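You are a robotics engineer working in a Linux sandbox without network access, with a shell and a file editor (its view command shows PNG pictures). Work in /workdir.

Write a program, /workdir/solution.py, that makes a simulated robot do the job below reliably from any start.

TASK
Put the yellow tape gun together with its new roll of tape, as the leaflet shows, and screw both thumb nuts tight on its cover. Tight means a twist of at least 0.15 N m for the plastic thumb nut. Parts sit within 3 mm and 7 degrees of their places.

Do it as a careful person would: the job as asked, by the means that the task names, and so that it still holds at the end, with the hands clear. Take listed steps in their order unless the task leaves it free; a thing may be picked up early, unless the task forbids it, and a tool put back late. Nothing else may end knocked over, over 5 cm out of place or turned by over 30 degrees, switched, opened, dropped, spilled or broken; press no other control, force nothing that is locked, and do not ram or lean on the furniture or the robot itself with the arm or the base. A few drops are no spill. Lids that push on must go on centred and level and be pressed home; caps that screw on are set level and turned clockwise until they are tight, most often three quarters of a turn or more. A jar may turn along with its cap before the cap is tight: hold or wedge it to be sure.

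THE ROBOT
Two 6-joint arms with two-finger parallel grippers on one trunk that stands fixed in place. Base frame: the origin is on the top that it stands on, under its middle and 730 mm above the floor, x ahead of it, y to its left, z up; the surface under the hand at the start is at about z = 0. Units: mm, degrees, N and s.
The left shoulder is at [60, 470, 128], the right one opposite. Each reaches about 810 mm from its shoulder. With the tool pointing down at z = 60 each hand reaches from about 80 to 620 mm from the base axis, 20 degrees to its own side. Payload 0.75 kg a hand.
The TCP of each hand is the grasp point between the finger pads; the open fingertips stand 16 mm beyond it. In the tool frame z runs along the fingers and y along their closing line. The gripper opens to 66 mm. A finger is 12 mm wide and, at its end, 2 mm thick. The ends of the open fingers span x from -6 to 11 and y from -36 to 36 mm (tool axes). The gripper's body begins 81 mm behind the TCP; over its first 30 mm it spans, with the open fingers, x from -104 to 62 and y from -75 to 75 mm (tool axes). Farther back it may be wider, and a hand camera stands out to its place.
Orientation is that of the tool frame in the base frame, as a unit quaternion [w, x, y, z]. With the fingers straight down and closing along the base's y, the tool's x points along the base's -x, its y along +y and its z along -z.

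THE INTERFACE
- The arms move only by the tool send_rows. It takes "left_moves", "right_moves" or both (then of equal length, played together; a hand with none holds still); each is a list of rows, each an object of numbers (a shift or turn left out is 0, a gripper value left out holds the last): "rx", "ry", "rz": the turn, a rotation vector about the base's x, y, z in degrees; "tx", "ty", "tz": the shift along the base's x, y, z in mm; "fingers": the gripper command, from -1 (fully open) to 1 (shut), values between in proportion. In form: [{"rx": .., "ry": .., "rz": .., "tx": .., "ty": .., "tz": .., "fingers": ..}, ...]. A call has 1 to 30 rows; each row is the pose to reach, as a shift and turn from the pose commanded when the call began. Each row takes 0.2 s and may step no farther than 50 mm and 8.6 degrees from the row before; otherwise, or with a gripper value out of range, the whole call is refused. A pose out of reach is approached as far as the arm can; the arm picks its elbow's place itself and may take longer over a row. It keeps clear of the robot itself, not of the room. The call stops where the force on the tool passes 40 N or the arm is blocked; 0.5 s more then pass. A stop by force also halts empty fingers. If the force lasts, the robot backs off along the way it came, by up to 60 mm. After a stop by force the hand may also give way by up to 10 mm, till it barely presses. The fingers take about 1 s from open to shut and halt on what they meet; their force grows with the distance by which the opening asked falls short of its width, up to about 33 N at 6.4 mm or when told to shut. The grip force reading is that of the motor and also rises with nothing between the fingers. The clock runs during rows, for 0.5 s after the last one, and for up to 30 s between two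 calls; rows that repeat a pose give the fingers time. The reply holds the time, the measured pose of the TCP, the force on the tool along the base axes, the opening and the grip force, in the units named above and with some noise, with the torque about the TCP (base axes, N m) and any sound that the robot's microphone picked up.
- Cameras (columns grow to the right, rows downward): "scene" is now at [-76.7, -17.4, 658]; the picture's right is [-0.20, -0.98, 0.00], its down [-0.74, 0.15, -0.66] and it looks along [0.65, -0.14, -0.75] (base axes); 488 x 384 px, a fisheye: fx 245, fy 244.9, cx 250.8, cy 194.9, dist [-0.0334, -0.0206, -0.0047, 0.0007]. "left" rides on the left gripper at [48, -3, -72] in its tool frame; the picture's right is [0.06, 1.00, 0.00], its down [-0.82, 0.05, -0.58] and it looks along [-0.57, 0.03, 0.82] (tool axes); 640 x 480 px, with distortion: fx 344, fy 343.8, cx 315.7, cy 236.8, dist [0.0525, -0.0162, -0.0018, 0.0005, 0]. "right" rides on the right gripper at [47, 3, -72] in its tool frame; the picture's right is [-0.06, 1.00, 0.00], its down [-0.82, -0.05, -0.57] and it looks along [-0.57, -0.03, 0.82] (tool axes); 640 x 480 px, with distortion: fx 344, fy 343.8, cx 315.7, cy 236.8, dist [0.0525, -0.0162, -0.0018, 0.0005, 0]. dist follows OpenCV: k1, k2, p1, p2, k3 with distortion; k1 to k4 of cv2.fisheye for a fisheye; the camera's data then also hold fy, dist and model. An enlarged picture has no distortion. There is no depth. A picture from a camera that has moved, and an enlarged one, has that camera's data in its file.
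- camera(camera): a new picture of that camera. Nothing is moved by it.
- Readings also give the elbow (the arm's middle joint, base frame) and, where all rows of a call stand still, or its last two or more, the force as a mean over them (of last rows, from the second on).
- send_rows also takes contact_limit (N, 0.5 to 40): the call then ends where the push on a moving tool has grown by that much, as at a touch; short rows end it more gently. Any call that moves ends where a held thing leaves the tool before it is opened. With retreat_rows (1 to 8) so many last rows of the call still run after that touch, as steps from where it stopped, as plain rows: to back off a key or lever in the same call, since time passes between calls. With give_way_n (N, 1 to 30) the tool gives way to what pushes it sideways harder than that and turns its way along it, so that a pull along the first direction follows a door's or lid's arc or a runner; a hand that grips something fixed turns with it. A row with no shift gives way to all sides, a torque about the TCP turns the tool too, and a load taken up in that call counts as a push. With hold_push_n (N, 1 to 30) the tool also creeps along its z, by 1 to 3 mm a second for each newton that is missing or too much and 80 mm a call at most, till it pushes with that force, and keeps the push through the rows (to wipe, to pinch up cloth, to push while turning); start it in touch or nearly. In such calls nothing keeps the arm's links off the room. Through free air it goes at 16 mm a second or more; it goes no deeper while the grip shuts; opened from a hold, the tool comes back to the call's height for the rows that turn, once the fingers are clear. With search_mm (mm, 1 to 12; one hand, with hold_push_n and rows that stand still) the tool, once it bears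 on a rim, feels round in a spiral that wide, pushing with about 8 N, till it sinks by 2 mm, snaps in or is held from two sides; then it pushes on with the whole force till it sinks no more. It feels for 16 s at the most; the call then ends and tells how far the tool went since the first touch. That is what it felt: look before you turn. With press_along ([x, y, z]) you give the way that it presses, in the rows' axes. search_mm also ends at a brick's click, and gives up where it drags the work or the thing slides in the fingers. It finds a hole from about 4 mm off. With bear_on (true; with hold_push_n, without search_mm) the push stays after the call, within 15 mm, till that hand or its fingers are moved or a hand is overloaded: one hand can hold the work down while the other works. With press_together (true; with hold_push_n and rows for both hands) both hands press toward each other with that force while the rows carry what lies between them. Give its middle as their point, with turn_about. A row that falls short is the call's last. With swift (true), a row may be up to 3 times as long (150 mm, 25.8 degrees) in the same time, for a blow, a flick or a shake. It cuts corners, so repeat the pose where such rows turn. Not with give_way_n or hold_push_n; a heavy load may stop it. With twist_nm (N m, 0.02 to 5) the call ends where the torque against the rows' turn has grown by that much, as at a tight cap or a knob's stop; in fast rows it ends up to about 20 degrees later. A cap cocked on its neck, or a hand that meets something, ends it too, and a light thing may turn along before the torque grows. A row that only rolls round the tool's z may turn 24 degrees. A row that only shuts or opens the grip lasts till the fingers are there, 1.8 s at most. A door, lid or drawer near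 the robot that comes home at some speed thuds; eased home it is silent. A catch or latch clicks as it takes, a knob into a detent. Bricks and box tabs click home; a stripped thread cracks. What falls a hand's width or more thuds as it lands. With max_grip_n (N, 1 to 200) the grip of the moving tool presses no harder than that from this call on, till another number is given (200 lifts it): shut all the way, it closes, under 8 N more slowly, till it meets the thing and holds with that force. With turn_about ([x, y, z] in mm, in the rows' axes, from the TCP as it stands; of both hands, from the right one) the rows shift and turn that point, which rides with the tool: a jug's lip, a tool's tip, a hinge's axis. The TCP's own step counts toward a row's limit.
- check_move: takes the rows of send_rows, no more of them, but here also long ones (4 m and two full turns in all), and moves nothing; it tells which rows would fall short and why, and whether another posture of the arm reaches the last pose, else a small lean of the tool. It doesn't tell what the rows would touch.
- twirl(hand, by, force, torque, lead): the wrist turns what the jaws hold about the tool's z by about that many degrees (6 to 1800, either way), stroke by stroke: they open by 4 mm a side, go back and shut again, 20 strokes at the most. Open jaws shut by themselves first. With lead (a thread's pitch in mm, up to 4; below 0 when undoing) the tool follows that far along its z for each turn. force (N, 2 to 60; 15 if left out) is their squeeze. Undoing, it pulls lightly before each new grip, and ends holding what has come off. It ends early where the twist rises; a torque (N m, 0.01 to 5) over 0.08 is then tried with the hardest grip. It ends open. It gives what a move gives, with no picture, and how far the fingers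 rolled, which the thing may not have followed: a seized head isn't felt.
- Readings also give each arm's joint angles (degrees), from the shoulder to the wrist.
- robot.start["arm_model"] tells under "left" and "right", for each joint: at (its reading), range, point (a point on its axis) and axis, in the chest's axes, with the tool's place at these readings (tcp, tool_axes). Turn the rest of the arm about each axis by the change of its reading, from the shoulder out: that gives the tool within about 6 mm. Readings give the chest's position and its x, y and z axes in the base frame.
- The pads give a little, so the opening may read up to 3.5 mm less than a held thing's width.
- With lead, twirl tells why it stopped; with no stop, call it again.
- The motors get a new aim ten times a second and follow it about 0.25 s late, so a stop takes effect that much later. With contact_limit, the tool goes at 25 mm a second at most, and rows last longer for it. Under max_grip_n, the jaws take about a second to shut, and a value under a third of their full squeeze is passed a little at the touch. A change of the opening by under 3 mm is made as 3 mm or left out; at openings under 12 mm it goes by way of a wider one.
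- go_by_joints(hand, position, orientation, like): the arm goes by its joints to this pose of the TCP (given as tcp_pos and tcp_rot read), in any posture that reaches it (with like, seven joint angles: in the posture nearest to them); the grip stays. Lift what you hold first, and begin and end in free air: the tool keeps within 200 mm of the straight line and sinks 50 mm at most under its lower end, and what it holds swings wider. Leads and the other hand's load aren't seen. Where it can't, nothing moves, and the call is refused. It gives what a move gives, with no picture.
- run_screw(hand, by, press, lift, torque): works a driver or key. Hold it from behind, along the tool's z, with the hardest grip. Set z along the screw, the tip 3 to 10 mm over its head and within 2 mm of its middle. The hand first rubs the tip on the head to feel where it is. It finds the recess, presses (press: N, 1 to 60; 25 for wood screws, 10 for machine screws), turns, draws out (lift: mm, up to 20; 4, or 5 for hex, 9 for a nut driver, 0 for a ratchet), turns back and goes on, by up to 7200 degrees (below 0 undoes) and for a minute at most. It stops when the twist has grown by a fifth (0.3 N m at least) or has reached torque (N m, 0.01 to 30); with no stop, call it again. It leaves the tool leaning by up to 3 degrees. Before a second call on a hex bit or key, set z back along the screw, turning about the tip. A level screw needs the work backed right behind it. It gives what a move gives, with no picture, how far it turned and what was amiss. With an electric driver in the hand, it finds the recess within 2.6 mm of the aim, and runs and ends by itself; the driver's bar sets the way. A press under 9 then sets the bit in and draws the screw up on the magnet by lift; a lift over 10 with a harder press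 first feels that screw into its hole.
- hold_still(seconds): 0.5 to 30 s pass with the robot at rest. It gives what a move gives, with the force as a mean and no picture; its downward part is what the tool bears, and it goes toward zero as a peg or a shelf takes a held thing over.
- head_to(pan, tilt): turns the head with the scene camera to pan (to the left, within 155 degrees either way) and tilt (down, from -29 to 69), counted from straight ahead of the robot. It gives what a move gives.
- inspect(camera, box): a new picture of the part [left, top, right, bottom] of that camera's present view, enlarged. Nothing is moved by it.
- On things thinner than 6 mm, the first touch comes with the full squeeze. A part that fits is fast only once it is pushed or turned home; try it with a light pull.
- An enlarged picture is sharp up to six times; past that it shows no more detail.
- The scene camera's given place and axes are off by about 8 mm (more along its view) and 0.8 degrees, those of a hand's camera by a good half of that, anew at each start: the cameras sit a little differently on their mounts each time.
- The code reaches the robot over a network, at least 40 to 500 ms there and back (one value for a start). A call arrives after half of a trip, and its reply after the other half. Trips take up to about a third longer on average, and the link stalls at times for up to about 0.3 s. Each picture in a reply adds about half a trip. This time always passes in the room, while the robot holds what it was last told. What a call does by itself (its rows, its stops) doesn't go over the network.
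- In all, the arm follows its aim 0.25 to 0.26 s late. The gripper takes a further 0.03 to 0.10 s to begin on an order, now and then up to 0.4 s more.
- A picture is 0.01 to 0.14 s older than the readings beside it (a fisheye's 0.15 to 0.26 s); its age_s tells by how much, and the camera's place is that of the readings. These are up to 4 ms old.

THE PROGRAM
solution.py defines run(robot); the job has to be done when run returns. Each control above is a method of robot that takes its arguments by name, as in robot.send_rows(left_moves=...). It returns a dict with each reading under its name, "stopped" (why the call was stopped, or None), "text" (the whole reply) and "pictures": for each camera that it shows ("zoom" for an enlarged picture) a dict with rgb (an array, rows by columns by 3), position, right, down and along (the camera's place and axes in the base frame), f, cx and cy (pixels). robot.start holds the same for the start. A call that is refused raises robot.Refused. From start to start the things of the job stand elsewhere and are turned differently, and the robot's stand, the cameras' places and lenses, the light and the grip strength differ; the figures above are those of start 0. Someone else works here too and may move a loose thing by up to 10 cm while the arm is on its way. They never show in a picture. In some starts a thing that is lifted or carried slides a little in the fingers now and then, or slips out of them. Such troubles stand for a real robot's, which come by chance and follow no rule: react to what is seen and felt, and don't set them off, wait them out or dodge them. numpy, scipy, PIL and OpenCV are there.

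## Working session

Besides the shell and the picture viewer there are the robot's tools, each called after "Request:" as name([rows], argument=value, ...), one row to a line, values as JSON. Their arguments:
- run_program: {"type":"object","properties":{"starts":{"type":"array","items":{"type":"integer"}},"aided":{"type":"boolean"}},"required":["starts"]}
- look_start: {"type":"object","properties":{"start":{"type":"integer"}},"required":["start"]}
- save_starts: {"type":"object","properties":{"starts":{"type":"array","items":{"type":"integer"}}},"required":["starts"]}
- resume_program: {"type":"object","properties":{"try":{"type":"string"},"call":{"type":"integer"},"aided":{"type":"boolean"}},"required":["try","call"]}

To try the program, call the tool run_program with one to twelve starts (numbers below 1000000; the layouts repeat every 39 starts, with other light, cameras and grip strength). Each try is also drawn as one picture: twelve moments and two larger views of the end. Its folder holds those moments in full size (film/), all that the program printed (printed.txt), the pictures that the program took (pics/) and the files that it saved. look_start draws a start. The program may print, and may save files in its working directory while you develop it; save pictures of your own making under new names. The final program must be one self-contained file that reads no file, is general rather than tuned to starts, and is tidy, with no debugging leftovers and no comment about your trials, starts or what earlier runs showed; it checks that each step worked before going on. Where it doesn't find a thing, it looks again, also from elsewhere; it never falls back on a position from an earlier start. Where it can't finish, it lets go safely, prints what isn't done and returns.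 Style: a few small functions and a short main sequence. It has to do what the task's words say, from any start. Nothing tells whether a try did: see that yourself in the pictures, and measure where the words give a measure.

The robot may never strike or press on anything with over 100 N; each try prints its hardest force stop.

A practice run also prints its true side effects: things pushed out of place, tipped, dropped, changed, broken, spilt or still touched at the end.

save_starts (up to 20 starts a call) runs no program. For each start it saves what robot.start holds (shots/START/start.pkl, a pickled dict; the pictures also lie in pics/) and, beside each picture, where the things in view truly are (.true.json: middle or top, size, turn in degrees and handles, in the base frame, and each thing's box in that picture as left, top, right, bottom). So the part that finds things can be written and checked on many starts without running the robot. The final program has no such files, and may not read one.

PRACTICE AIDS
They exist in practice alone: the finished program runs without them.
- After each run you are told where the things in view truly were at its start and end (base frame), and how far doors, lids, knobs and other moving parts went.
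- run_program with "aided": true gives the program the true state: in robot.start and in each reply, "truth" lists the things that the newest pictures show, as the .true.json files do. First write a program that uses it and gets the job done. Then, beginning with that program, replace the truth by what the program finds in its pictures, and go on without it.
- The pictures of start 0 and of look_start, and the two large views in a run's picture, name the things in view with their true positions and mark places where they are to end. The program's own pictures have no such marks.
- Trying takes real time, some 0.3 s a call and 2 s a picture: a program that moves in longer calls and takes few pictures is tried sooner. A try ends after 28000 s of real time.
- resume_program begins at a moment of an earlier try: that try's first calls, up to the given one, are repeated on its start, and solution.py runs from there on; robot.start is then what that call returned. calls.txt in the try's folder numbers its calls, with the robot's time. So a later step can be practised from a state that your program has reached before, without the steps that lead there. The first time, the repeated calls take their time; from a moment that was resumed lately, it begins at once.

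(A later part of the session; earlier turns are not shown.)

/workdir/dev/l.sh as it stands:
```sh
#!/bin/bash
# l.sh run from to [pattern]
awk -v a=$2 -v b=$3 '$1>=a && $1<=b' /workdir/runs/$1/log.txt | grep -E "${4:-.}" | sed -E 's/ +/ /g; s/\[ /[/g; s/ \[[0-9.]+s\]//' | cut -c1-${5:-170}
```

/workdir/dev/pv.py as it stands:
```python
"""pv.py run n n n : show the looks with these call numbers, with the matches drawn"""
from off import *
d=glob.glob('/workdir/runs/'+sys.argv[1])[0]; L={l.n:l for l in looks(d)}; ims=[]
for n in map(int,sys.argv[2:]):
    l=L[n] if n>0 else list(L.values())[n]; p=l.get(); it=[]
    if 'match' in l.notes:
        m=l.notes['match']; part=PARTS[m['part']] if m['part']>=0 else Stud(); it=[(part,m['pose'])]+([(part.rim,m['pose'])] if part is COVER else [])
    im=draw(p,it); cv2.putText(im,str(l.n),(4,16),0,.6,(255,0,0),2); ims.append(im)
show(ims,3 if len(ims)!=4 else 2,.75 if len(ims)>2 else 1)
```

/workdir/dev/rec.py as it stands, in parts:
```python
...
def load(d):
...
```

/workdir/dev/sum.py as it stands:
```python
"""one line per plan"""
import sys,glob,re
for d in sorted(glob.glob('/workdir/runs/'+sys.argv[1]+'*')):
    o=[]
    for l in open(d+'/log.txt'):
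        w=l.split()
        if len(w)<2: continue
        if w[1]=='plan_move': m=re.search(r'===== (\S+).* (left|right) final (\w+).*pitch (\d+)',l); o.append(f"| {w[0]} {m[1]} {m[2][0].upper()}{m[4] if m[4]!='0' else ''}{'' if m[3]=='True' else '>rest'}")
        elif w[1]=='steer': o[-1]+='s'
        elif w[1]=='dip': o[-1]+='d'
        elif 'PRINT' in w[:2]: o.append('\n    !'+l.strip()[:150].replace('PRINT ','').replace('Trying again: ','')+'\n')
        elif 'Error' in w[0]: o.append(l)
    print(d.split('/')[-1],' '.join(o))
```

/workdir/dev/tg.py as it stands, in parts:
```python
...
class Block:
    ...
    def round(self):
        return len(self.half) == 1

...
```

Request:
run_program(starts=[1,2,4,11,14,16,19,24])

```text
start 1: the program ran to its end; ended at 1265 s after 735 calls; force stops 0; side effects: none; picture: runs/026_start1/film.png
truly, at the start (base frame, mm): large reel gear middle [265.0, -463.0, 22.0], turned 33.0 degrees; idler gear middle [171.0, -320.0, 16.0], turned 28.0 degrees; small winding gear middle [343.0, -349.0, 22.0], turned 91.0 degrees; adhesive tape roll middle [450.0, -388.0, 17.0], turned -105.0 degrees; nose roller middle [278.0, 140.0, 21.0], turned -128.0 degrees; reel guard middle [210.0, 225.0, 20.0], turned 61.0 degrees; tape gun cover middle [413.0, 278.0, 19.0], turned -154.0 degrees; plastic thumb nut middle [148.0, 102.0, 5.0], turned -15.0 degrees; plastic thumb nut middle [148.0, -178.0, 5.0], turned -170.0 degrees; tape gun body middle [386.0, -92.0, 30.0], turned -90.0 degrees; wooden stamp middle [290.0, 670.0, 11.0], turned -82.0 degrees; grey project board middle [345.0, -80.0, 13.0], turned -90.0 degrees; box leaflet middle [518.0, 830.0, 133.0], turned -90.0 degrees; tape gun leaflet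 middle [610.0, -80.0, 133.0], turned -90.0 degrees; white tray middle [230.0, -680.0, 14.0], turned -90.0 degrees
truly, at the end (base frame, mm): idler gear middle [361.0, -54.0, 26.0], turned -48.0 degrees; adhesive tape roll middle [380.0, -93.0, 27.0], turned -124.0 degrees; nose roller middle [345.0, 43.0, 25.0], turned 157.0 degrees; reel guard middle [427.0, -75.0, 23.0], turned 89.0 degrees; tape gun cover middle [386.0, -48.0, 45.0], turned -90.0 degrees; plastic thumb nut middle [374.0, 11.0, 45.0], turned 173.0 degrees; wooden stamp middle [290.0, 670.0, 11.0], turned -82.0 degrees; white tray middle [230.0, -680.0, 14.0], turned -90.0 degrees; paint pot middle [60.0, -690.0, 24.0], turned -90.0 degrees; tape gun body middle [386.0, -90.0, 30.0], turned -90.0 degrees; box leaflet middle [518.0, 830.0, 133.0], turned -90.0 degrees

start 2: the program ran to its end; ended at 1084 s after 766 calls; force stops 0; side effects: none; picture: runs/026_start2/film.png
truly, at the start (base frame, mm): large reel gear middle [227.0, -399.0, 22.0], turned 122.0 degrees; idler gear middle [290.0, -222.0, 22.0], turned -180.0 degrees; small winding gear middle [313.0, -488.0, 16.0], turned -156.0 degrees; adhesive tape roll middle [441.0, -341.0, 17.0], turned -124.0 degrees; take-up spool middle [441.0, -463.0, 18.0], turned -119.0 degrees; nose roller middle [200.0, -177.0, 21.0], turned 171.0 degrees; reel guard middle [223.0, -261.0, 20.0], turned 134.0 degrees; tape gun cover middle [345.0, 268.0, 19.0], turned 75.0 degrees; plastic thumb nut middle [210.0, 273.0, 16.0], turned 0.0 degrees; plastic thumb nut middle [80.0, 68.0, 5.0], turned -147.0 degrees; wooden stamp middle [290.0, 670.0, 11.0], turned -82.0 degrees; box leaflet middle [518.0, 830.0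, 133.0], turned -90.0 degrees; white tray middle [230.0, -680.0, 14.0], turned -90.0 degrees; tape gun body middle [386.0, -92.0, 30.0], turned -90.0 degrees
truly, at the end (base frame, mm): idler gear middle [361.0, -53.0, 26.0], turned -171.0 degrees; adhesive tape roll middle [379.0, -92.0, 27.0], turned 84.0 degrees; nose roller middle [344.0, 44.0, 25.0], turned 65.0 degrees; reel guard middle [426.0, -74.0, 23.0], turned -90.0 degrees; tape gun cover middle [386.0, -47.0, 45.0], turned -90.0 degrees; plastic thumb nut middle [373.0, 12.0, 45.0], turned 173.0 degrees; wooden stamp middle [290.0, 670.0, 11.0], turned -82.0 degrees; white tray middle [230.0, -680.0, 14.0], turned -90.0 degrees; paint pot middle [60.0, -690.0, 24.0], turned -90.0 degrees; box leaflet middle [518.0, 830.0, 133.0], turned -90.0 degrees; tape gun body middle [385.0, -89.0, 30.0], turned -90.0 degrees

start 4: the program ran to its end; ended at 1123 s after 724 calls; force stops 0; side effects: none; picture: runs/026_start4/film.png
truly, at the start (base frame, mm): large reel gear middle [161.0, -240.0, 16.0], turned 107.0 degrees; idler gear middle [182.0, -326.0, 18.0], turned 132.0 degrees; small winding gear middle [330.0, -414.0, 22.0], turned -97.0 degrees; adhesive tape roll middle [456.0, -398.0, 17.0], turned -56.0 degrees; take-up spool middle [407.0, -317.0, 18.0], turned 29.0 degrees; nose roller middle [175.0, 38.0, 10.0], turned 119.0 degrees; reel guard middle [197.0, -163.0, 20.0], turned 106.0 degrees; tape gun cover middle [341.0, 190.0, 19.0], turned 16.0 degrees; plastic thumb nut middle [145.0, -171.0, 5.0], turned -6.0 degrees; plastic thumb nut middle [279.0, 52.0, 16.0], turned 69.0 degrees; wooden stamp middle [290.0, 670.0, 11.0], turned -82.0 degrees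; box leaflet middle [519.0, 830.0, 133.0], turned -90.0 degrees; tape gun body middle [386.0, -92.0, 30.0], turned -90.0 degrees; grey project board middle [345.0, -80.0, 13.0], turned -90.0 degrees
truly, at the end (base frame, mm): idler gear middle [361.0, -54.0, 26.0], turned 41.0 degrees; adhesive tape roll middle [380.0, -93.0, 27.0], turned 172.0 degrees; nose roller middle [345.0, 43.0, 25.0], turned 158.0 degrees; reel guard middle [427.0, -75.0, 23.0], turned -90.0 degrees; tape gun cover middle [385.0, -48.0, 45.0], turned -90.0 degrees; plastic thumb nut middle [374.0, 10.0, 45.0], turned 120.0 degrees; wooden stamp middle [290.0, 670.0, 11.0], turned -82.0 degrees; white tray middle [230.0, -680.0, 14.0], turned -90.0 degrees; paint pot middle [60.0, -690.0, 24.0], turned -90.0 degrees; tape gun body middle [386.0, -91.0, 30.0], turned -90.0 degrees; box leaflet middle [519.0, 830.0, 133.0], turned -90.0 degrees

start 11: the program ran to its end; ended at 1079 s after 715 calls; force stops 0; side effects: none; picture: runs/026_start11/film.png
truly, at the start (base frame, mm): large reel gear middle [244.0, -479.0, 19.0], turned 24.0 degrees; idler gear middle [191.0, -290.0, 22.0], turned 28.0 degrees; small winding gear middle [302.0, -378.0, 22.0], turned -69.0 degrees; adhesive tape roll middle [478.0, -463.0, 17.0], turned 18.0 degrees; take-up spool middle [459.0, -395.0, 18.0], turned -28.0 degrees; nose roller middle [270.0, 69.0, 21.0], turned 84.0 degrees; reel guard middle [287.0, -161.0, 20.0], turned -113.0 degrees; tape gun cover middle [392.0, 270.0, 19.0], turned -120.0 degrees; plastic thumb nut middle [204.0, -53.0, 16.0], turned -69.0 degrees; plastic thumb nut middle [230.0, 172.0, 16.0], turned -161.0 degrees; grey project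 board middle [345.0, -80.0, 13.0], turned -90.0 degrees; tape gun body middle [386.0, -92.0, 30.0], turned -90.0 degrees; tape gun leaflet middle [610.0, -80.0, 133.0], turned -90.0 degrees
truly, at the end (base frame, mm): idler gear middle [362.0, -55.0, 26.0], turned 99.0 degrees; adhesive tape roll middle [380.0, -94.0, 27.0], turned 4.0 degrees; nose roller middle [347.0, 42.0, 25.0], turned -114.0 degrees; reel guard middle [428.0, -76.0, 23.0], turned 90.0 degrees; tape gun cover middle [387.0, -49.0, 45.0], turned -91.0 degrees; plastic thumb nut middle [375.0, 10.0, 45.0], turned 56.0 degrees; wooden stamp middle [290.0, 670.0, 11.0], turned -82.0 degrees; white tray middle [230.0, -680.0, 14.0], turned -90.0 degrees; paint pot middle [60.0, -690.0, 24.0], turned -90.0 degrees; tape gun body middle [386.0, -91.0, 30.0], turned -90.0 degrees; box leaflet middle [518.0, 830.0, 133.0], turned -90.0 degrees

start 14: the program ran to its end; ended at 1339 s after 821 calls; force stops 0; side effects: none; picture: runs/026_start14/film.png
truly, at the start (base frame, mm): large reel gear middle [168.0, -307.0, 17.0], turned 88.0 degrees; idler gear middle [259.0, -118.0, 22.0], turned -40.0 degrees; small winding gear middle [472.0, -464.0, 22.0], turned -142.0 degrees; adhesive tape roll middle [395.0, -422.0, 17.0], turned 169.0 degrees; take-up spool middle [344.0, -357.0, 18.0], turned 47.0 degrees; nose roller middle [163.0, -46.0, 10.0], turned -47.0 degrees; reel guard middle [154.0, 174.0, 9.0], turned 21.0 degrees; tape gun cover middle [395.0, 255.0, 19.0], turned -94.0 degrees; plastic thumb nut middle [272.0, 42.0, 16.0], turned 176.0 degrees; plastic thumb nut middle [182.0, 229.0, 11.0], turned 75.0 degrees; wooden stamp middle [290.0, 670.0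, 11.0], turned -82.0 degrees; tape gun body middle [386.0, -92.0, 30.0], turned -90.0 degrees; grey project board middle [345.0, -80.0, 13.0], turned -90.0 degrees; box leaflet middle [519.0, 830.0, 133.0], turned -90.0 degrees; tape gun leaflet middle [610.0, -80.0, 133.0], turned -90.0 degrees
truly, at the end (base frame, mm): idler gear middle [369.0, -42.0, 26.0], turned 99.0 degrees; adhesive tape roll middle [387.0, -82.0, 27.0], turned 166.0 degrees; reel guard middle [434.0, -63.0, 23.0], turned 90.0 degrees; tape gun cover middle [392.0, -36.0, 45.0], turned -90.0 degrees; plastic thumb nut middle [380.0, 23.0, 45.0], turned -48.0 degrees; wooden stamp middle [290.0, 670.0, 11.0], turned -82.0 degrees; white tray middle [230.0, -680.0, 14.0], turned -90.0 degrees; paint pot middle [60.0, -690.0, 24.0], turned -90.0 degrees; box leaflet middle [519.0, 830.0, 133.0], turned -90.0 degrees; tape gun body middle [393.0, -78.0, 30.0], turned -90.0 degrees

start 16: the program ran to its end; ended at 1111 s after 746 calls; force stops 0; side effects: none; picture: runs/026_start16/film.png
truly, at the start (base frame, mm): large reel gear middle [161.0, -224.0, 16.0], turned -55.0 degrees; idler gear middle [183.0, -392.0, 19.0], turned 63.0 degrees; small winding gear middle [329.0, -459.0, 22.0], turned -133.0 degrees; adhesive tape roll middle [449.0, -367.0, 17.0], turned 151.0 degrees; take-up spool middle [291.0, -376.0, 18.0], turned 177.0 degrees; nose roller middle [282.0, 22.0, 21.0], turned -84.0 degrees; reel guard middle [153.0, -127.0, 9.0], turned 103.0 degrees; tape gun cover middle [353.0, 198.0, 19.0], turned 14.0 degrees; plastic thumb nut middle [65.0, -75.0, 5.0], turned 149.0 degrees; plastic thumb nut middle [146.0, 198.0, 5.0], turned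 -149.0 degrees; grey project board middle [345.0, -80.0, 13.0], turned -90.0 degrees; tape gun body middle [386.0, -92.0, 30.0], turned -90.0 degrees; tape gun leaflet middle [617.0, -60.0, 133.0], turned -90.0 degrees
truly, at the end (base frame, mm): idler gear middle [361.0, -53.0, 26.0], turned -107.0 degrees; adhesive tape roll middle [380.0, -93.0, 27.0], turned 146.0 degrees; nose roller middle [345.0, 43.0, 25.0], turned 129.0 degrees; reel guard middle [427.0, -75.0, 23.0], turned 90.0 degrees; tape gun cover middle [386.0, -48.0, 45.0], turned -90.0 degrees; plastic thumb nut middle [374.0, 11.0, 45.0], turned 138.0 degrees; wooden stamp middle [290.0, 670.0, 11.0], turned -82.0 degrees; white tray middle [230.0, -680.0, 14.0], turned -90.0 degrees; paint pot middle [60.0, -690.0, 24.0], turned -90.0 degrees; tape gun body middle [386.0, -90.0, 30.0], turned -90.0 degrees; box leaflet middle [518.0, 830.0, 133.0], turned -90.0 degrees

start 19: the program ran to its end; ended at 1230 s after 1025 calls; force stops 3, the hardest at 47 N; side effects: none; picture: runs/026_start19/film.png
truly, at the start (base frame, mm): large reel gear middle [259.0, -209.0, 22.0], turned -21.0 degrees; idler gear middle [223.0, -427.0, 19.0], turned 172.0 degrees; small winding gear middle [356.0, -302.0, 22.0], turned -13.0 degrees; adhesive tape roll middle [465.0, -417.0, 17.0], turned 163.0 degrees; take-up spool middle [462.0, -259.0, 18.0], turned 156.0 degrees; nose roller middle [202.0, -35.0, 21.0], turned 47.0 degrees; reel guard middle [205.0, 136.0, 20.0], turned -33.0 degrees; tape gun cover middle [386.0, 303.0, 19.0], turned 114.0 degrees; plastic thumb nut middle [195.0, 61.0, 16.0], turned -35.0 degrees; grey project board middle [345.0, -30.0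, 13.0], turned -90.0 degrees; tape gun body middle [386.0, -42.0, 30.0], turned -90.0 degrees; tape gun leaflet middle [615.0, -32.0, 133.0], turned -90.0 degrees
truly, at the end (base frame, mm): idler gear middle [363.0, -6.0, 26.0], turned -48.0 degrees; adhesive tape roll middle [381.0, -46.0, 27.0], turned 12.0 degrees; reel guard middle [428.0, -29.0, 23.0], turned -91.0 degrees; tape gun cover middle [387.0, 0.0, 45.0], turned -91.0 degrees; plastic thumb nut middle [178.0, 225.0, 11.0], turned 95.0 degrees; white tray middle [230.0, -630.0, 14.0], turned -90.0 degrees; wooden stamp middle [290.0, 720.0, 11.0], turned -82.0 degrees; paint pot middle [60.0, -640.0, 24.0], turned -90.0 degrees

start 24: the program ran to its end; ended at 1098 s after 756 calls; force stops 0; side effects: none; picture: runs/026_start24/film.png
truly, at the start (base frame, mm): large reel gear middle [222.0, -467.0, 22.0], turned 45.0 degrees; idler gear middle [199.0, -365.0, 22.0], turned 59.0 degrees; small winding gear middle [449.0, -527.0, 19.0], turned 45.0 degrees; adhesive tape roll middle [343.0, -533.0, 14.0], turned -32.0 degrees; take-up spool middle [507.0, -430.0, 14.0], turned -173.0 degrees; nose roller middle [179.0, 21.0, 10.0], turned 71.0 degrees; reel guard middle [155.0, -204.0, 9.0], turned -77.0 degrees; tape gun cover middle [440.0, 204.0, 19.0], turned -95.0 degrees; plastic thumb nut middle [277.0, 235.0, 16.0], turned -31.0 degrees; plastic thumb nut middle [226.0, 183.0, 16.0], turned -169.0 degrees; grey project board middle [345.0, -130.0, 13.0], turned -90.0 degrees; tape gun body middle [386.0, -142.0, 30.0], turned -90.0 degrees; tape gun leaflet middle [610.0, -130.0, 133.0], turned -90.0 degrees; white tray middle [230.0, -730.0, 14.0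], turned -90.0 degrees
truly, at the end (base frame, mm): idler gear middle [363.0, -106.0, 26.0], turned 162.0 degrees; small winding gear middle [387.0, -83.0, 26.0], turned -121.0 degrees; adhesive tape roll middle [381.0, -146.0, 27.0], turned -1.0 degrees; take-up spool middle [386.0, -83.0, 28.0], turned 133.0 degrees; guide roller middle [346.0, -67.0, 25.0], turned -112.0 degrees; nose roller middle [348.0, -9.0, 25.0], turned 80.0 degrees; reel guard middle [428.0, -129.0, 23.0], turned 89.0 degrees; tape gun cover middle [388.0, -100.0, 45.0], turned -91.0 degrees; plastic thumb nut middle [376.0, -42.0, 45.0], turned -144.0 degrees; plastic thumb nut middle [380.0, -146.0, 45.0], turned 8.0 degrees; wooden stamp middle [290.0, 620.0, 11.0], turned -82.0 degrees; white tray middle [230.0, -730.0, 14.0], turned -90.0 degrees; tape gun body middle [386.0, -143.0, 30.0], turned -91.0 degrees; box leaflet middle [518.0, 780.0, 133.0], turned -90.0 degrees; grey project board middle [345.0, -130.0, 13.0], turned -90.0 degrees
```

```bash
cd /workdir; python3 dev/sum.py 026
```

```text
026_start1 | 65 large Rssd | 113 idler R15ssd | 157 small Rssd | 203 take-up R15ssd | 247 tape Rssd | 288 nose Lssd | 328 guide Rssd | 369 reel L>rests | 404 reel R28ssd | 448 cover L28ssd | 484 thumb Rssddsssssssss | 601 thumb L15ssdssddsssssddss 
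    !735 The tape gun is put together and both thumb nuts are tight.

026_start11 | 65 large Rssd | 109 idler Rssd | 156 small Rssd | 200 take-up Rssd | 242 tape Rssd | 285 nose Lssd | 329 guide Rssd | 371 reel R28ssd | 409 cover L28ssd | 451 thumb Rssdsssdssssss | 577 thumb L15ssddssdsssdsddsdddss 
    !715 The tape gun is put together and both thumb nuts are tight.

026_start14 | 65 large Rssd | 113 idler Rssd | 159 small Rssdd | 206 take-up R 
    !214 the take-up spool is not where it should be.
 | 230 take-up Rssd | 272 tape Rssd | 312 nose Lssd | 355 guide Rssd | 394 reel L>rests | 428 reel R28ssd | 469 cover L28ssd | 510 thumb R15dssdsssssssss 
    !620 the right arm halted: stopped in row 7 (right hand): the held thing left the tool; the commanded pose is now the measured one.
s 
    !636 the right arm halted: stopped in row 7 (right hand): the held thing left the tool; the commanded pose is now the measured one.
 
    !649 the thumb nut is not where it should be.
 | 671 thumb Rs | 704 thumb L15ssddssdsssssss 
    !821 The tape gun is put together and both thumb nuts are tight.

026_start16 | 64 large Rssd | 108 idler R39 
    !115 the idler gear is not where it should be.
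 | 133 idler R15ssd | 178 small Rssd | 221 take-up Rssd | 265 tape Rssd | 308 nose Lssd | 352 guide Rssdd | 394 reel R28ssd | 434 cover L28ssd | 482 thumb R15ssdsdssssdssssds | 610 thumb L15ssdsssdsddssssds 
    !746 The tape gun is put together and both thumb nuts are tight.

026_start19 | 69 large Rssd | 126 idler R15ssd | 177 small R15ssd | 224 take-up R15ssd | 272 tape Rssd | 318 nose L 
    !326 the nose roller is not where it should be.
 | 345 nose L15dssd | 397 guide R51>rests | 438 guide Lssdd | 484 reel L28ssdd | 529 cover L15ssdd | 568 thumb Rssddsdsdsssssss | 708 thumb R51 
    !716 the thumb nut is not where it should be.
 | 737 thumb L 
    !745 the thumb nut is not where it should be.
 | 766 thumb L 
    !773 the thumb nut is not where it should be.
 | 783 thumb Ls 
    !810 the thumb nut is not where it should be.
 | 831 thumb L 
    !838 the thumb nut is not where it should be.
 | 859 thumb L 
    !867 the thumb nut is not where it should be.
 | 888 thumb R39 
    !893 the right arm halted: stopped in row 10 (right hand): the force on the tool passed its limit at 40 N (the readings are from af
 | 914 thumb R51 
    !920 the right arm halted: stopped in row 12 (right hand): the force on the tool passed its limit at 45 N (the readings are from af
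 | 941 thumb R90>rest 
    !948 the thumb nut is not where it should be.
 | 969 thumb R90>rest 
    !975 the right arm halted: stopped in row 10 (right hand): the force on the tool passed its limit at 47 N (the readings are from af
 | 998 thumb R51 
    !1006 the thumb nut is not where it should be.
 
    !1025 no hand can take the thumb nut where it lies.
 
    !1025 Stopped: too many tries with the thumb nut. Not yet fast in the gun: thumb nut

026_start2 | 64 large Rssd | 115 idler Rssd | 161 small R15ssd | 208 take-up Rssd | 250 tape Rs 
    !264 the fingers did not close on the tape roll.
 | 279 tape Rssd | 323 nose R15ssdd | 365 guide Rs 
    !379 the fingers did not close on the guide roller.
 | 393 guide Rssd | 433 reel R28ssd | 471 cover L28ssd | 510 thumb R15ssdsssdsssssss | 644 thumb L15ssddsdddsdsssssss 
    !766 The tape gun is put together and both thumb nuts are tight.

026_start24 | 70 large Rssd | 117 idler Rssd | 165 small Rssd | 212 take-up R28ssd | 259 tape Rssd | 301 nose Rssd | 344 guide Rssd | 384 reel R28ssd | 425 cover L28dssd | 467 thumb L>rests | 498 thumb Rssdsssdssssdss | 618 thumb L15ssddssssdsssddsds 
    !756 The tape gun is put together and both thumb nuts are tight.

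026_start4 | 64 large R 
    !71 the large gear is not where it should be.
 | 90 large Rssd | 137 idler R15ssd | 182 small Rssd | 225 take-up Rssd | 270 tape Rssd | 313 nose Lssd | 353 guide Rssd | 393 reel R28ssd | 431 cover L15ssd | 474 thumb Rssdsssssssss | 598 thumb R15ssdsssdssdsdssds 
    !724 The tape gun is put together and both thumb nuts are tight.
```

```bash
cd /workdir; dev/l.sh 026_start14 525 700 "dip|arrive|locate|PRINT| move |roll |fingers|follow|plan" 120 | sed 's/dq.*//; s/from guess.*//' | awk '/ roll /{printf "%s:%s,%s ",$3,$5,$6; next} {print}' | tail -n +30
```

```text
-275:-0.02,32.6 573 locate thumb nut [36.08 -15.98 44.08] tilt 0.8 share 0.84 87 
574 right move [35. -16. 63.] err [-0.41 0.27 0.25 -0.04 0.18 -0.04] 
574 arrive [-0.41 0.27 0.25 -0.04 0.18 -0.04]
575 fingers 0 21.6
270:0.05,21.6 577 fingers 33.0 32.6
-275:0.02,32.6 580 locate thumb nut [35.32 -15.34 43.33] tilt 0.9 share 0.85 88 
581 right move [35. -15. 62.] err [0.77 -0.42 -0.81 0.06 -0.06 -0.19] 
582 arrive [-0.63 0.37 -0.72 0.05 -0.06 0.04]
583 fingers 0 21.6
270:0.07,21.6 585 fingers 33.0 32.6
-275:-0.01,32.6 588 locate thumb nut [35.39 -15.16 42.64] tilt 0.9 share 0.84 87 
589 right move [35. -15. 61.] err [1.6 0.2 0.56 -0.05 -0.05 -0.16] 
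592 arrive [0.25 -0.37 0.96 -0.27 0.19 -0.03]
593 fingers 0 21.6
270:0.06,21.6 595 fingers 33.0 32.6
-275:-0.04,32.6 598 locate thumb nut [35.67 -15.54 42.57] tilt 1.5 share 0.8 83 
599 right move [35. -16. 61.] err [0.53 -0.02 0.37 0.18 -0.06 -0.08] 
599 arrive [0.53 -0.02 0.37 0.18 -0.06 -0.08]
600 fingers 0 21.8
270:0.0,21.6 602 fingers 33.0 32.6
-275:-0.03,32.6 605 locate thumb nut [35.56 -15.58 41.92] tilt 2.0 share 0.87 91 
606 right move [35. -16. 61.] err [-0. -0.46 1.3 -0.05 0.06 -0.29] 
606 arrive [-0. -0.46 1.3 -0.05 0.06 -0.29]
607 fingers 0 21.8
270:0.14,21.8 609 fingers 33.0 32.6
-275:0.0,32.6 612 locate thumb nut [35.38 -15.57 41.05] tilt 1.3 share 0.8 83 
613 right move [35. -16. 60.] err [-0.2 0.25 -0.57 -0.07 -0.17 -0.21] 
613 arrive [-0.2 0.25 -0.57 -0.07 -0.17 -0.21]
614 fingers 0 21.8
616 fingers 6.2 6.0
617 right move [33. -22. 90.] err [2.43 2.54 11.45 1.23 -1.21 0.18] 
618 fingers 66.0 66.0
619 right move [36. -20. 145.] err [4.06 3.02 9.49 1.45 -1.36 0.23] 
620 PRINT Trying again: the right arm halted: stopped in row 7 (right hand): the held thing left the tool; the commanded
621 right move [35. -15. 105.] err [0.88 0.17 0.45 0.02 -0.13 0.16] 
624 right move [37. -12. 105.] err [0.54 0.27 0.58 0.03 -0.05 0.13] 
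625 fingers 33.0 33.2
-5:0.02,33.2 628 locate thumb nut [38.41 -8.96 40.77] tilt 0.7 share 0.81 84 
629 right move [38. -9. 59.] err [0.39 0.67 0.1 0.07 0.08 0.05] 
629 arrive [0.39 0.67 0.1 0.07 0.08 0.05]
630 fingers 0 22.3
632 fingers 6.0 6.0
633 right move [38. -15. 90.] err [2.95 2.66 12.68 1.22 -1.1 0.3 ] 
634 fingers 66.0 65.6
635 right move [41. -12. 145.] err [2.75 2.53 11.61 1.13 -1.02 -0.14] 
636 PRINT Trying again: the right arm halted: stopped in row 7 (right hand): the held thing left the tool; the commanded
637 right move [35. -15. 105.] err [-0.47 -1.32 0.42 -0.14 -0.06 0.04] 
640 right move [38. -16. 105.] err [2.02 0.06 0.25 0.04 -0.18 -0.19] 
641 fingers 33.0 33.3
-5:-0.04,33.3 644 locate thumb nut [38.18 -9.45 41.66] tilt 2.2 share 0.21 22 
644 locate thumb nut [39.19 -12.06 46.11] tilt 25.7 share 0.26 27 
645 fingers 39.3 39.4
646 right move [40. -15. 134.] err [-0.32 0.04 1.92 0.15 -0.18 0.07] 
647 fingers 66.0 66.0
648 right move [39. -15. 176.] err [-0.6 -1.36 -0.48 -0.34 0.12 0.03] 
649 PRINT Trying again: the thumb nut is not where it should be.
652 follow_board [-365.27 59.72 0. ] [-448.53 57.41 657.88]
656 locate thumb nut [-176.6 293.81 11.99] tilt 0.1 share 0.86 93 
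657 locate thumb nut [-18.31 -60.61 11.73] tilt 4.7 share 0.21 22 
658 locate thumb nut [-153.12 -350.67 20.96] tilt 5.1 share 0.23 25 
659 locate thumb nut [131.39 -373.95 15.15] tilt 45.0 share 0.25 27 
660 locate thumb nut [-157.57 368.55 20.45] tilt 3.6 share 0.21 23 
661 locate thumb nut [129.38 370.85 15.18] tilt 30.6 share 0.18 19 
662 locate thumb nut [-110.69 -540.4 22.06] tilt 2.8 share 0.24 26 
664 left move [-50. 157. 169.] err [-0.21 -0.62 -0.81 -0.06 0.1 0.04] 
668 locate thumb nut [34.65 -11.49 40.57] tilt 0.5 share 0.9 97 
671 plan_move ===== thumb nut right final True w 24.0 target [35.07 -15.19 39.94] q take [52. 37. 68. -4. 76. -6.] q put
672 right move [37. -9. 105.] err [-0.23 0.1 0.76 -0.07 -0.09 0.21] 
674 right move [37. -9. 104.] err [0.65 0.39 1.34 0.18 -0.09 -0.06] 
676 locate thumb nut [35.9 -13.06 40.42] tilt 1.5 share 0.9 93 
677 right move [37. -8. 145.] err [0.36 0.04 1.85 0.28 -0.22 0. ] 
679 right move [35. -15. 105.] err [-1.43 -0.91 0.45 -0.22 -0.17 -0.09] 
682 right move [35. -15. 105.] err [0.28 0.63 0.07 -0.21 -0.14 0.15] 
683 fingers 33.0 33.0
-5:-0.07,33.0 686 locate thumb nut [35.62 -13.01 40.69] tilt 0.6 share 0.8 83 
687 right move [35. -13. 59.] err [-0.4 0.49 0.08 -0.05 0.01 -0.07] 
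687 arrive [-0.4 0.49 0.08 -0.05 0.01 -0.07]
688 fingers 0 22.3
13:0.3,21.4 4:0.4,21.4 691 fingers 33.0 33.3
692 right move [36. -13. 90.] err [1.13 1.16 -0.29 0.04 -0.05 0.16] 
693 fingers 66.0 66.0
694 right move [37. -12. 145.] err [-0.13 -1.08 0.83 0.14 -0.08 0.06] 
698 follow_board [-365.27 59.72 0. ] [-448.72 57.72 657.37]
```

```bash
cd /workdir; dev/l.sh 026_start19 555 570 "locate|plan" 120;  dev/l.sh 026_start19 700 895 "locate|PRINT|plan|settle" 120 | sed 's/dq.*//; s/from guess.*//' | awk '!($2=="locate" && $(NF-1)<0.3)'
```

```text
555 locate cover [33.95 42.05 36.62] tilt 0.6 share 0.96 132 from guess [0. 1.06 -0.38 0.81 -0.2 0.06]
564 locate thumb nut [-151.06 90.7 13.74] tilt 0.2 share 0.9 96 from guess
565 locate thumb nut [-168.92 252.36 11.21] tilt 21.6 share 0.41 44 from guess
566 locate thumb nut [-163.57 250.66 13.57] tilt 22.7 share 0.43 46 from guess
568 plan_move ===== thumb nut right final True w 24.0 target [35.37 -12.93 39.99] q take [76. 44. 60. 1. 75. 136.] q put
705 locate thumb nut [108.06 -18.78 13.69] tilt 44.7 share 0.6 65 
705 settle thumb nut [102.25 -12.6 19.52] 45.7
708 plan_move ===== thumb nut right final True w 24.0 target [28.43 91.02 40.01] q take [33. 41. 77. 53. 57. 142.] q put
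714 locate thumb nut [101.34 -8.07 22.98] tilt 48.8 share 0.3 32 
714 locate thumb nut [105.44 -2.96 22.34] tilt 41.9 share 0.33 33 
716 PRINT Trying again: the thumb nut is not where it should be.
723 locate thumb nut [-169. 252.22 11.35] tilt 21.2 share 0.4 43 
724 locate thumb nut [-163.57 250.61 13.54] tilt 22.4 share 0.41 44 
727 locate thumb nut [120.6 60.76 21.01] tilt 4.0 share 0.35 38 
734 locate thumb nut [220.42 3.77 31.25] tilt 43.4 share 0.67 72 
734 settle thumb nut [220.42 3.77 31.25] 43.4
737 plan_move ===== thumb nut left final True w 24.0 target [28.43 91.02 40.01] q take [-45. 50. 55. -1. 31. 118.] q put
743 locate thumb nut [212.7 1.49 34.42] tilt 43.1 share 0.38 40 
743 locate thumb nut [210.83 -1.14 40.05] tilt 44.5 share 0.5 50 
745 PRINT Trying again: the thumb nut is not where it should be.
752 locate thumb nut [-168.89 252.55 11.43] tilt 21.7 share 0.41 44 
753 locate thumb nut [-165.2 249.22 15.04] tilt 41.0 share 0.34 36 
754 locate thumb nut [-16.14 -60.55 14.34] tilt 4.4 share 0.3 32 
756 locate thumb nut [122.99 60.76 21.95] tilt 3.7 share 0.32 35 
763 locate thumb nut [221.69 4. 30.77] tilt 41.8 share 0.62 66 
763 settle thumb nut [221.69 4. 30.77] 41.8
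766 plan_move ===== thumb nut left final True w 24.0 target [28.43 91.02 40.01] q take [-45. 52. 51. 3. 35. 55.] q put [
771 locate thumb nut [215.8 1.48 29.36] tilt 47.3 share 0.53 54 
771 locate thumb nut [213.74 -0.15 30.04] tilt 53.1 share 0.49 46 
773 PRINT Trying again: the thumb nut is not where it should be.
780 locate thumb nut [-169.75 251.63 13. ] tilt 21.1 share 0.36 39 
781 locate thumb nut [-163.52 250.68 13.43] tilt 22.5 share 0.42 45 
781 settle thumb nut [-161.11 252.83 8. ] 23.3
783 plan_move ===== thumb nut left final True w 24.0 target [28.43 91.02 40.01] q take [-82. -2. 140. 34. 45. 111.] q pu
789 locate thumb nut [-165.92 255.67 9.31] tilt 28.8 share 0.54 57 
789 locate thumb nut [-166.73 254.26 10.6 ] tilt 12.4 share 0.61 62 
789 settle thumb nut [-166.54 254.42 9.85] 12.9
799 locate stud [31.27 88.38 40. ] tilt 0.0 share 0.63 42 
800 locate thumb nut [36.08 74.67 69.21] tilt 6.1 share 0.33 29 
800 locate thumb nut [38.21 74.35 72.78] tilt 20.0 share 0.44 36 
810 PRINT Trying again: the thumb nut is not where it should be.
817 locate thumb nut [-170.85 251.31 13.23] tilt 22.8 share 0.39 42 
818 locate thumb nut [-167.79 250.66 13.49] tilt 38.5 share 0.32 34 
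828 locate thumb nut [232.55 -0.27 26.78] tilt 40.4 share 0.59 63 
828 settle thumb nut [232.55 -0.27 26.78] 40.4
831 plan_move ===== thumb nut left final True w 24.0 target [28.43 91.02 40.01] q take [-45. 57. 42. 2. 41. 72.] q put [
836 locate thumb nut [223.51 -1.39 28.36] tilt 38.7 share 0.4 41 
836 locate thumb nut [221.17 -3.67 28.3 ] tilt 51.2 share 0.49 47 
838 PRINT Trying again: the thumb nut is not where it should be.
845 locate thumb nut [-171.23 251.15 13.73] tilt 22.0 share 0.36 38 
846 locate thumb nut [-167.59 250.61 13.71] tilt 39.6 share 0.35 37 
856 locate thumb nut [235.36 1.68 30.24] tilt 42.3 share 0.73 78 
856 settle thumb nut [235.36 1.68 30.24] 42.3
859 plan_move ===== thumb nut left final True w 24.0 target [28.43 91.02 40.01] q take [-45. 55. 47. 4. 36. 134.] q put 
865 locate thumb nut [232.13 3.74 29.7 ] tilt 42.2 share 0.39 41 
865 locate thumb nut [224.15 2.5 30.25] tilt 34.2 share 0.45 45 
867 PRINT Trying again: the thumb nut is not where it should be.
874 locate thumb nut [-170.87 251.22 13.15] tilt 22.6 share 0.36 39 
875 locate thumb nut [-171.74 249.47 12.02] tilt 15.4 share 0.3 32 
885 locate thumb nut [191.11 -113.33 53.18] tilt 91.8 share 0.51 55 
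885 settle thumb nut [191.11 -113.33 53.18] 91.8
888 plan_move ===== thumb nut right final True w 24.0 target [28.43 91.02 40.01] q take [16. 46. 66. 58. 74. -91.] q put
893 PRINT Trying again: the right arm halted: stopped in row 10 (right hand): the force on the tool passed its limit at 
```

```bash
cd /workdir; python3 dev/pv.py 026_start19 565 705 789 800 564 734
```

```text
(no output)
```

View /workdir/dev/v.png

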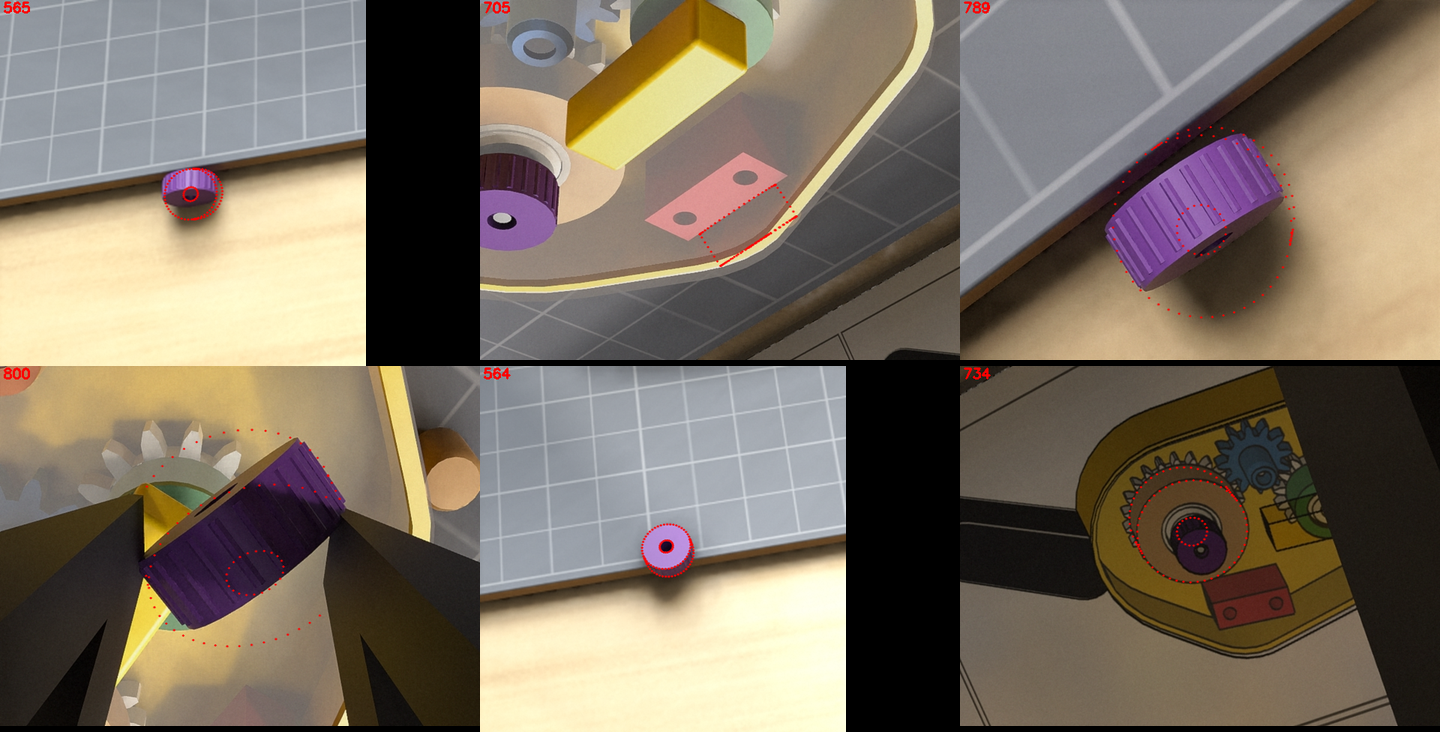

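```bash
cd /workdir; cat dev/lay.py; python3 dev/lay.py 19; ls shots | wc -l; python3 - <<'E'
import json,glob,collections
D=collections.defaultdict(dict)
for f in glob.glob('shots/*/pics/*.true.json')+glob.glob('shots/*/*.true.json'):
    s=int(f.split('/')[1])%39; j=json.load(open(f)); j=j if isinstance(j,list) else j.get('things',j)
    for t in j:
        if 'nut' in t['name'] or 'spool' in t['name']: D[s][(t['name'][:9],round(t['middle'][0]/20),round(t['middle'][1]/20))]=(t['middle'],t['size'])
for s in sorted(D): print(s,[(k[0][:2],int(v[0][0]),int(v[0][2])) for k,v in D[s].items()],end='; ')
E
```

```text
import sys,re
def layouts():
    L={}
    for l in open('/workdir/dev/truths.txt'):
        if not l.startswith(' '): name=l.rsplit(' ',1)[0]; continue
        v=[float(x) for x in re.findall(r'-?\d+\.?\d*',l)]
        L.setdefault(int(v[0]),{})[name]=dict(c=v[1:4],yaw=v[7],tilt=v[8])
    return L
if __name__=='__main__':
    L=layouts()
    for s in sys.argv[1:]:
        print(s,'; '.join(f"{k} {[int(x) for x in v['c']]} {v['yaw']:.0f} t{v['tilt']:.0f}" for k,v in L[int(s)%39].items()))
19 large reel gear [259, -209, 22] -21 t0; idler gear [223, -427, 19] 172 t36; small winding gear [356, -302, 22] -13 t0; adhesive tape roll [465, -417, 17] 163 t0; take-up spool [462, -259, 18] 156 t0; nose roller [202, -35, 21] 47 t0; reel guard [205, 136, 20] -33 t0; tape gun cover [386, 303, 19] 114 t0; plastic thumb nut [195, 61, 16] -35 t0; grey project board [345, -30, 13] -90 t0; tape gun body [386, -42, 30] -90 t0; tape gun leaflet [615, -32, 133] -90 t0
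39Traceback (most recent call last):
  File "<stdin>", line 6, in <module>
KeyError: 'middle'
```

```bash
cd /workdir; dev/l.sh 026_start2 250 264 "locate|PRINT|plan|settle|fingers|arrive" 120;dev/l.sh 026_start2 265 280 "locate tape" 100; dev/l.sh 026_start2 365 393 "locate guide|PRINT|plan|fingers|arrive" 120
```

```text
250 plan_move ===== tape roll right final True w 54.0 target [34.62 -15.07 20.83] q take [18. 19. 103. 2. 59. -55.] q pu
255 locate tape roll [96.13 -260.59 10.9 ] tilt 0.2 share 0.97 180 from guess [0.25 0.17 -0.15 0.09 -0.14 0.08]
255 settle tape roll [96.12 -260.6 10.91] 0.0
256 fingers 66.0 65.6
258 arrive [-0.04 -0.21 -0.19 -0.09 0.04 0.26]
259 fingers 0 0.0
260 fingers 6.0 6.0
262 fingers 66.0 65.6
264 PRINT Trying again: the fingers did not close on the tape roll.
276 locate tape roll [68.35 -330.41 12.91] tilt 0.1 share 0.92 189 from guess [2.35 -0.41 -0.84 -0.1
365 plan_move ===== guide roller right final True w 14.0 target [-1.54 62.83 14.96] q take [-2. -20. 151. 2. 51. 78.] q 
370 locate guide roller [-104.37 -394.49 8.86] tilt 0.1 share 0.87 81 from guess [4.99 -5.12 -2.08 -0.07 -0.06 -10.98]
371 fingers 26.0 26.0
373 arrive [-0.85 0.13 -1.3 -0.08 0.19 -0.22]
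374 fingers 0 0.0
375 fingers 6.0 6.0
377 fingers 66.0 66.0
379 PRINT Trying again: the fingers did not close on the guide roller.
386 locate guide roller [-108.22 -391.52 8.18] tilt 0.2 share 0.75 71 from guess
393 plan_move ===== guide roller right final True w 14.0 target [-1.54 62.83 14.96] q take [-0. -20. 150. 2. 51. -22.] q
```

```bash
cd /workdir; grep "locate guide" runs/026_start2/log.txt | sed -E 's/ +/ /g' | cut -c1-90 | tail -12; python3 dev/pv.py 026_start2 $(grep "locate guide" runs/026_start2/log.txt | awk '$1>350 && $1<405{print $1}' | uniq | head -4); python3 - <<'E'
import sys; sys.path.insert(0,'dev')
from lay import layouts
import re
L={}
for l in open('/workdir/dev/truths.txt'):
    if not l.startswith(' '): name=l.rsplit(' ',1)[0]; continue
    v=[float(x) for x in re.findall(r'-?\d+\.?\d*',l)]
    L.setdefault(int(v[0]),[]).append(name)
for n in ('nut','spool','guide','nose','guard'): print(n,[sum(n in x for x in L[s]) for s in sorted(L)])
E
```

```text
151 locate guide roller [-108.1 -391.4 8.03] tilt 0.8 share 0.68 65 from guess [0.1s]
199 locate guide roller [-107.63 -391.47 7.59] tilt 1.3 share 0.69 66 from guess [0.1s]
242 locate guide roller [-108.19 -391.6 8.11] tilt 0.2 share 0.71 67 from guess [0.1s]
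271 locate guide roller [-108.37 -390.1 9.14] tilt 2.0 share 0.71 68 from guess [0.1s]
316 locate guide roller [-108.15 -391.55 8.07] tilt 0.3 share 0.69 66 from guess [0.1s]
359 locate guide roller [-107.94 -391.5 7.96] tilt 0.6 share 0.75 71 from guess [0.1s]
370 locate guide roller [-104.37 -394.49 8.86] tilt 0.1 share 0.87 81 from guess [ 4.99 -5
386 locate guide roller [-108.22 -391.52 8.18] tilt 0.2 share 0.75 71 from guess [0.1s]
398 locate guide roller [-105.52 -398.18 6.2 ] tilt 0.8 share 0.96 89 from guess [ 4.31 -8
410 locate guide roller [-3.88 62.26 64.78] tilt 0.8 share 0.95 58 from guess [-2.09 -0.17
414 locate guide roller [-1.25 62.23 27.42] tilt 2.0 share 1.0 59 from guess [ 0.82 0.2 -0
419 locate guide roller [-1.62 62.32 15.56] tilt 0.1 share 0.99 92 from guess [-0.08 -0.13
nut [2, 2, 2, 2, 2, 2, 2, 2, 2, 2, 2, 2, 2, 2, 2, 2, 2, 1, 2, 1, 2, 2, 2, 2, 2, 2, 1, 2, 2, 2, 2, 2, 2, 1, 2, 2, 2, 2, 2]
spool [1, 0, 1, 1, 1, 1, 1, 1, 1, 1, 0, 1, 1, 1, 1, 1, 1, 1, 1, 1, 1, 1, 1, 1, 1, 1, 1, 1, 1, 1, 1, 1, 1, 1, 1, 1, 1, 1, 1]
guide [0, 0, 0, 1, 0, 0, 1, 0, 0, 0, 1, 0, 0, 1, 0, 0, 0, 0, 0, 0, 1, 1, 0, 1, 0, 0, 0, 0, 1, 0, 0, 0, 1, 0, 0, 1, 1, 0, 0]
nose [1, 1, 1, 1, 1, 1, 1, 1, 1, 1, 1, 1, 0, 1, 1, 1, 1, 1, 1, 1, 1, 1, 1, 1, 1, 1, 1, 1, 1, 1, 1, 1, 1, 1, 1, 1, 1, 1, 1]
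guard [1, 1, 1, 1, 1, 1, 1, 1, 1, 1, 1, 1, 1, 1, 1, 1, 1, 1, 1, 1, 1, 1, 1, 1, 1, 1, 1, 1, 1, 1, 1, 1, 1, 1, 1, 1, 1, 1, 1]
```

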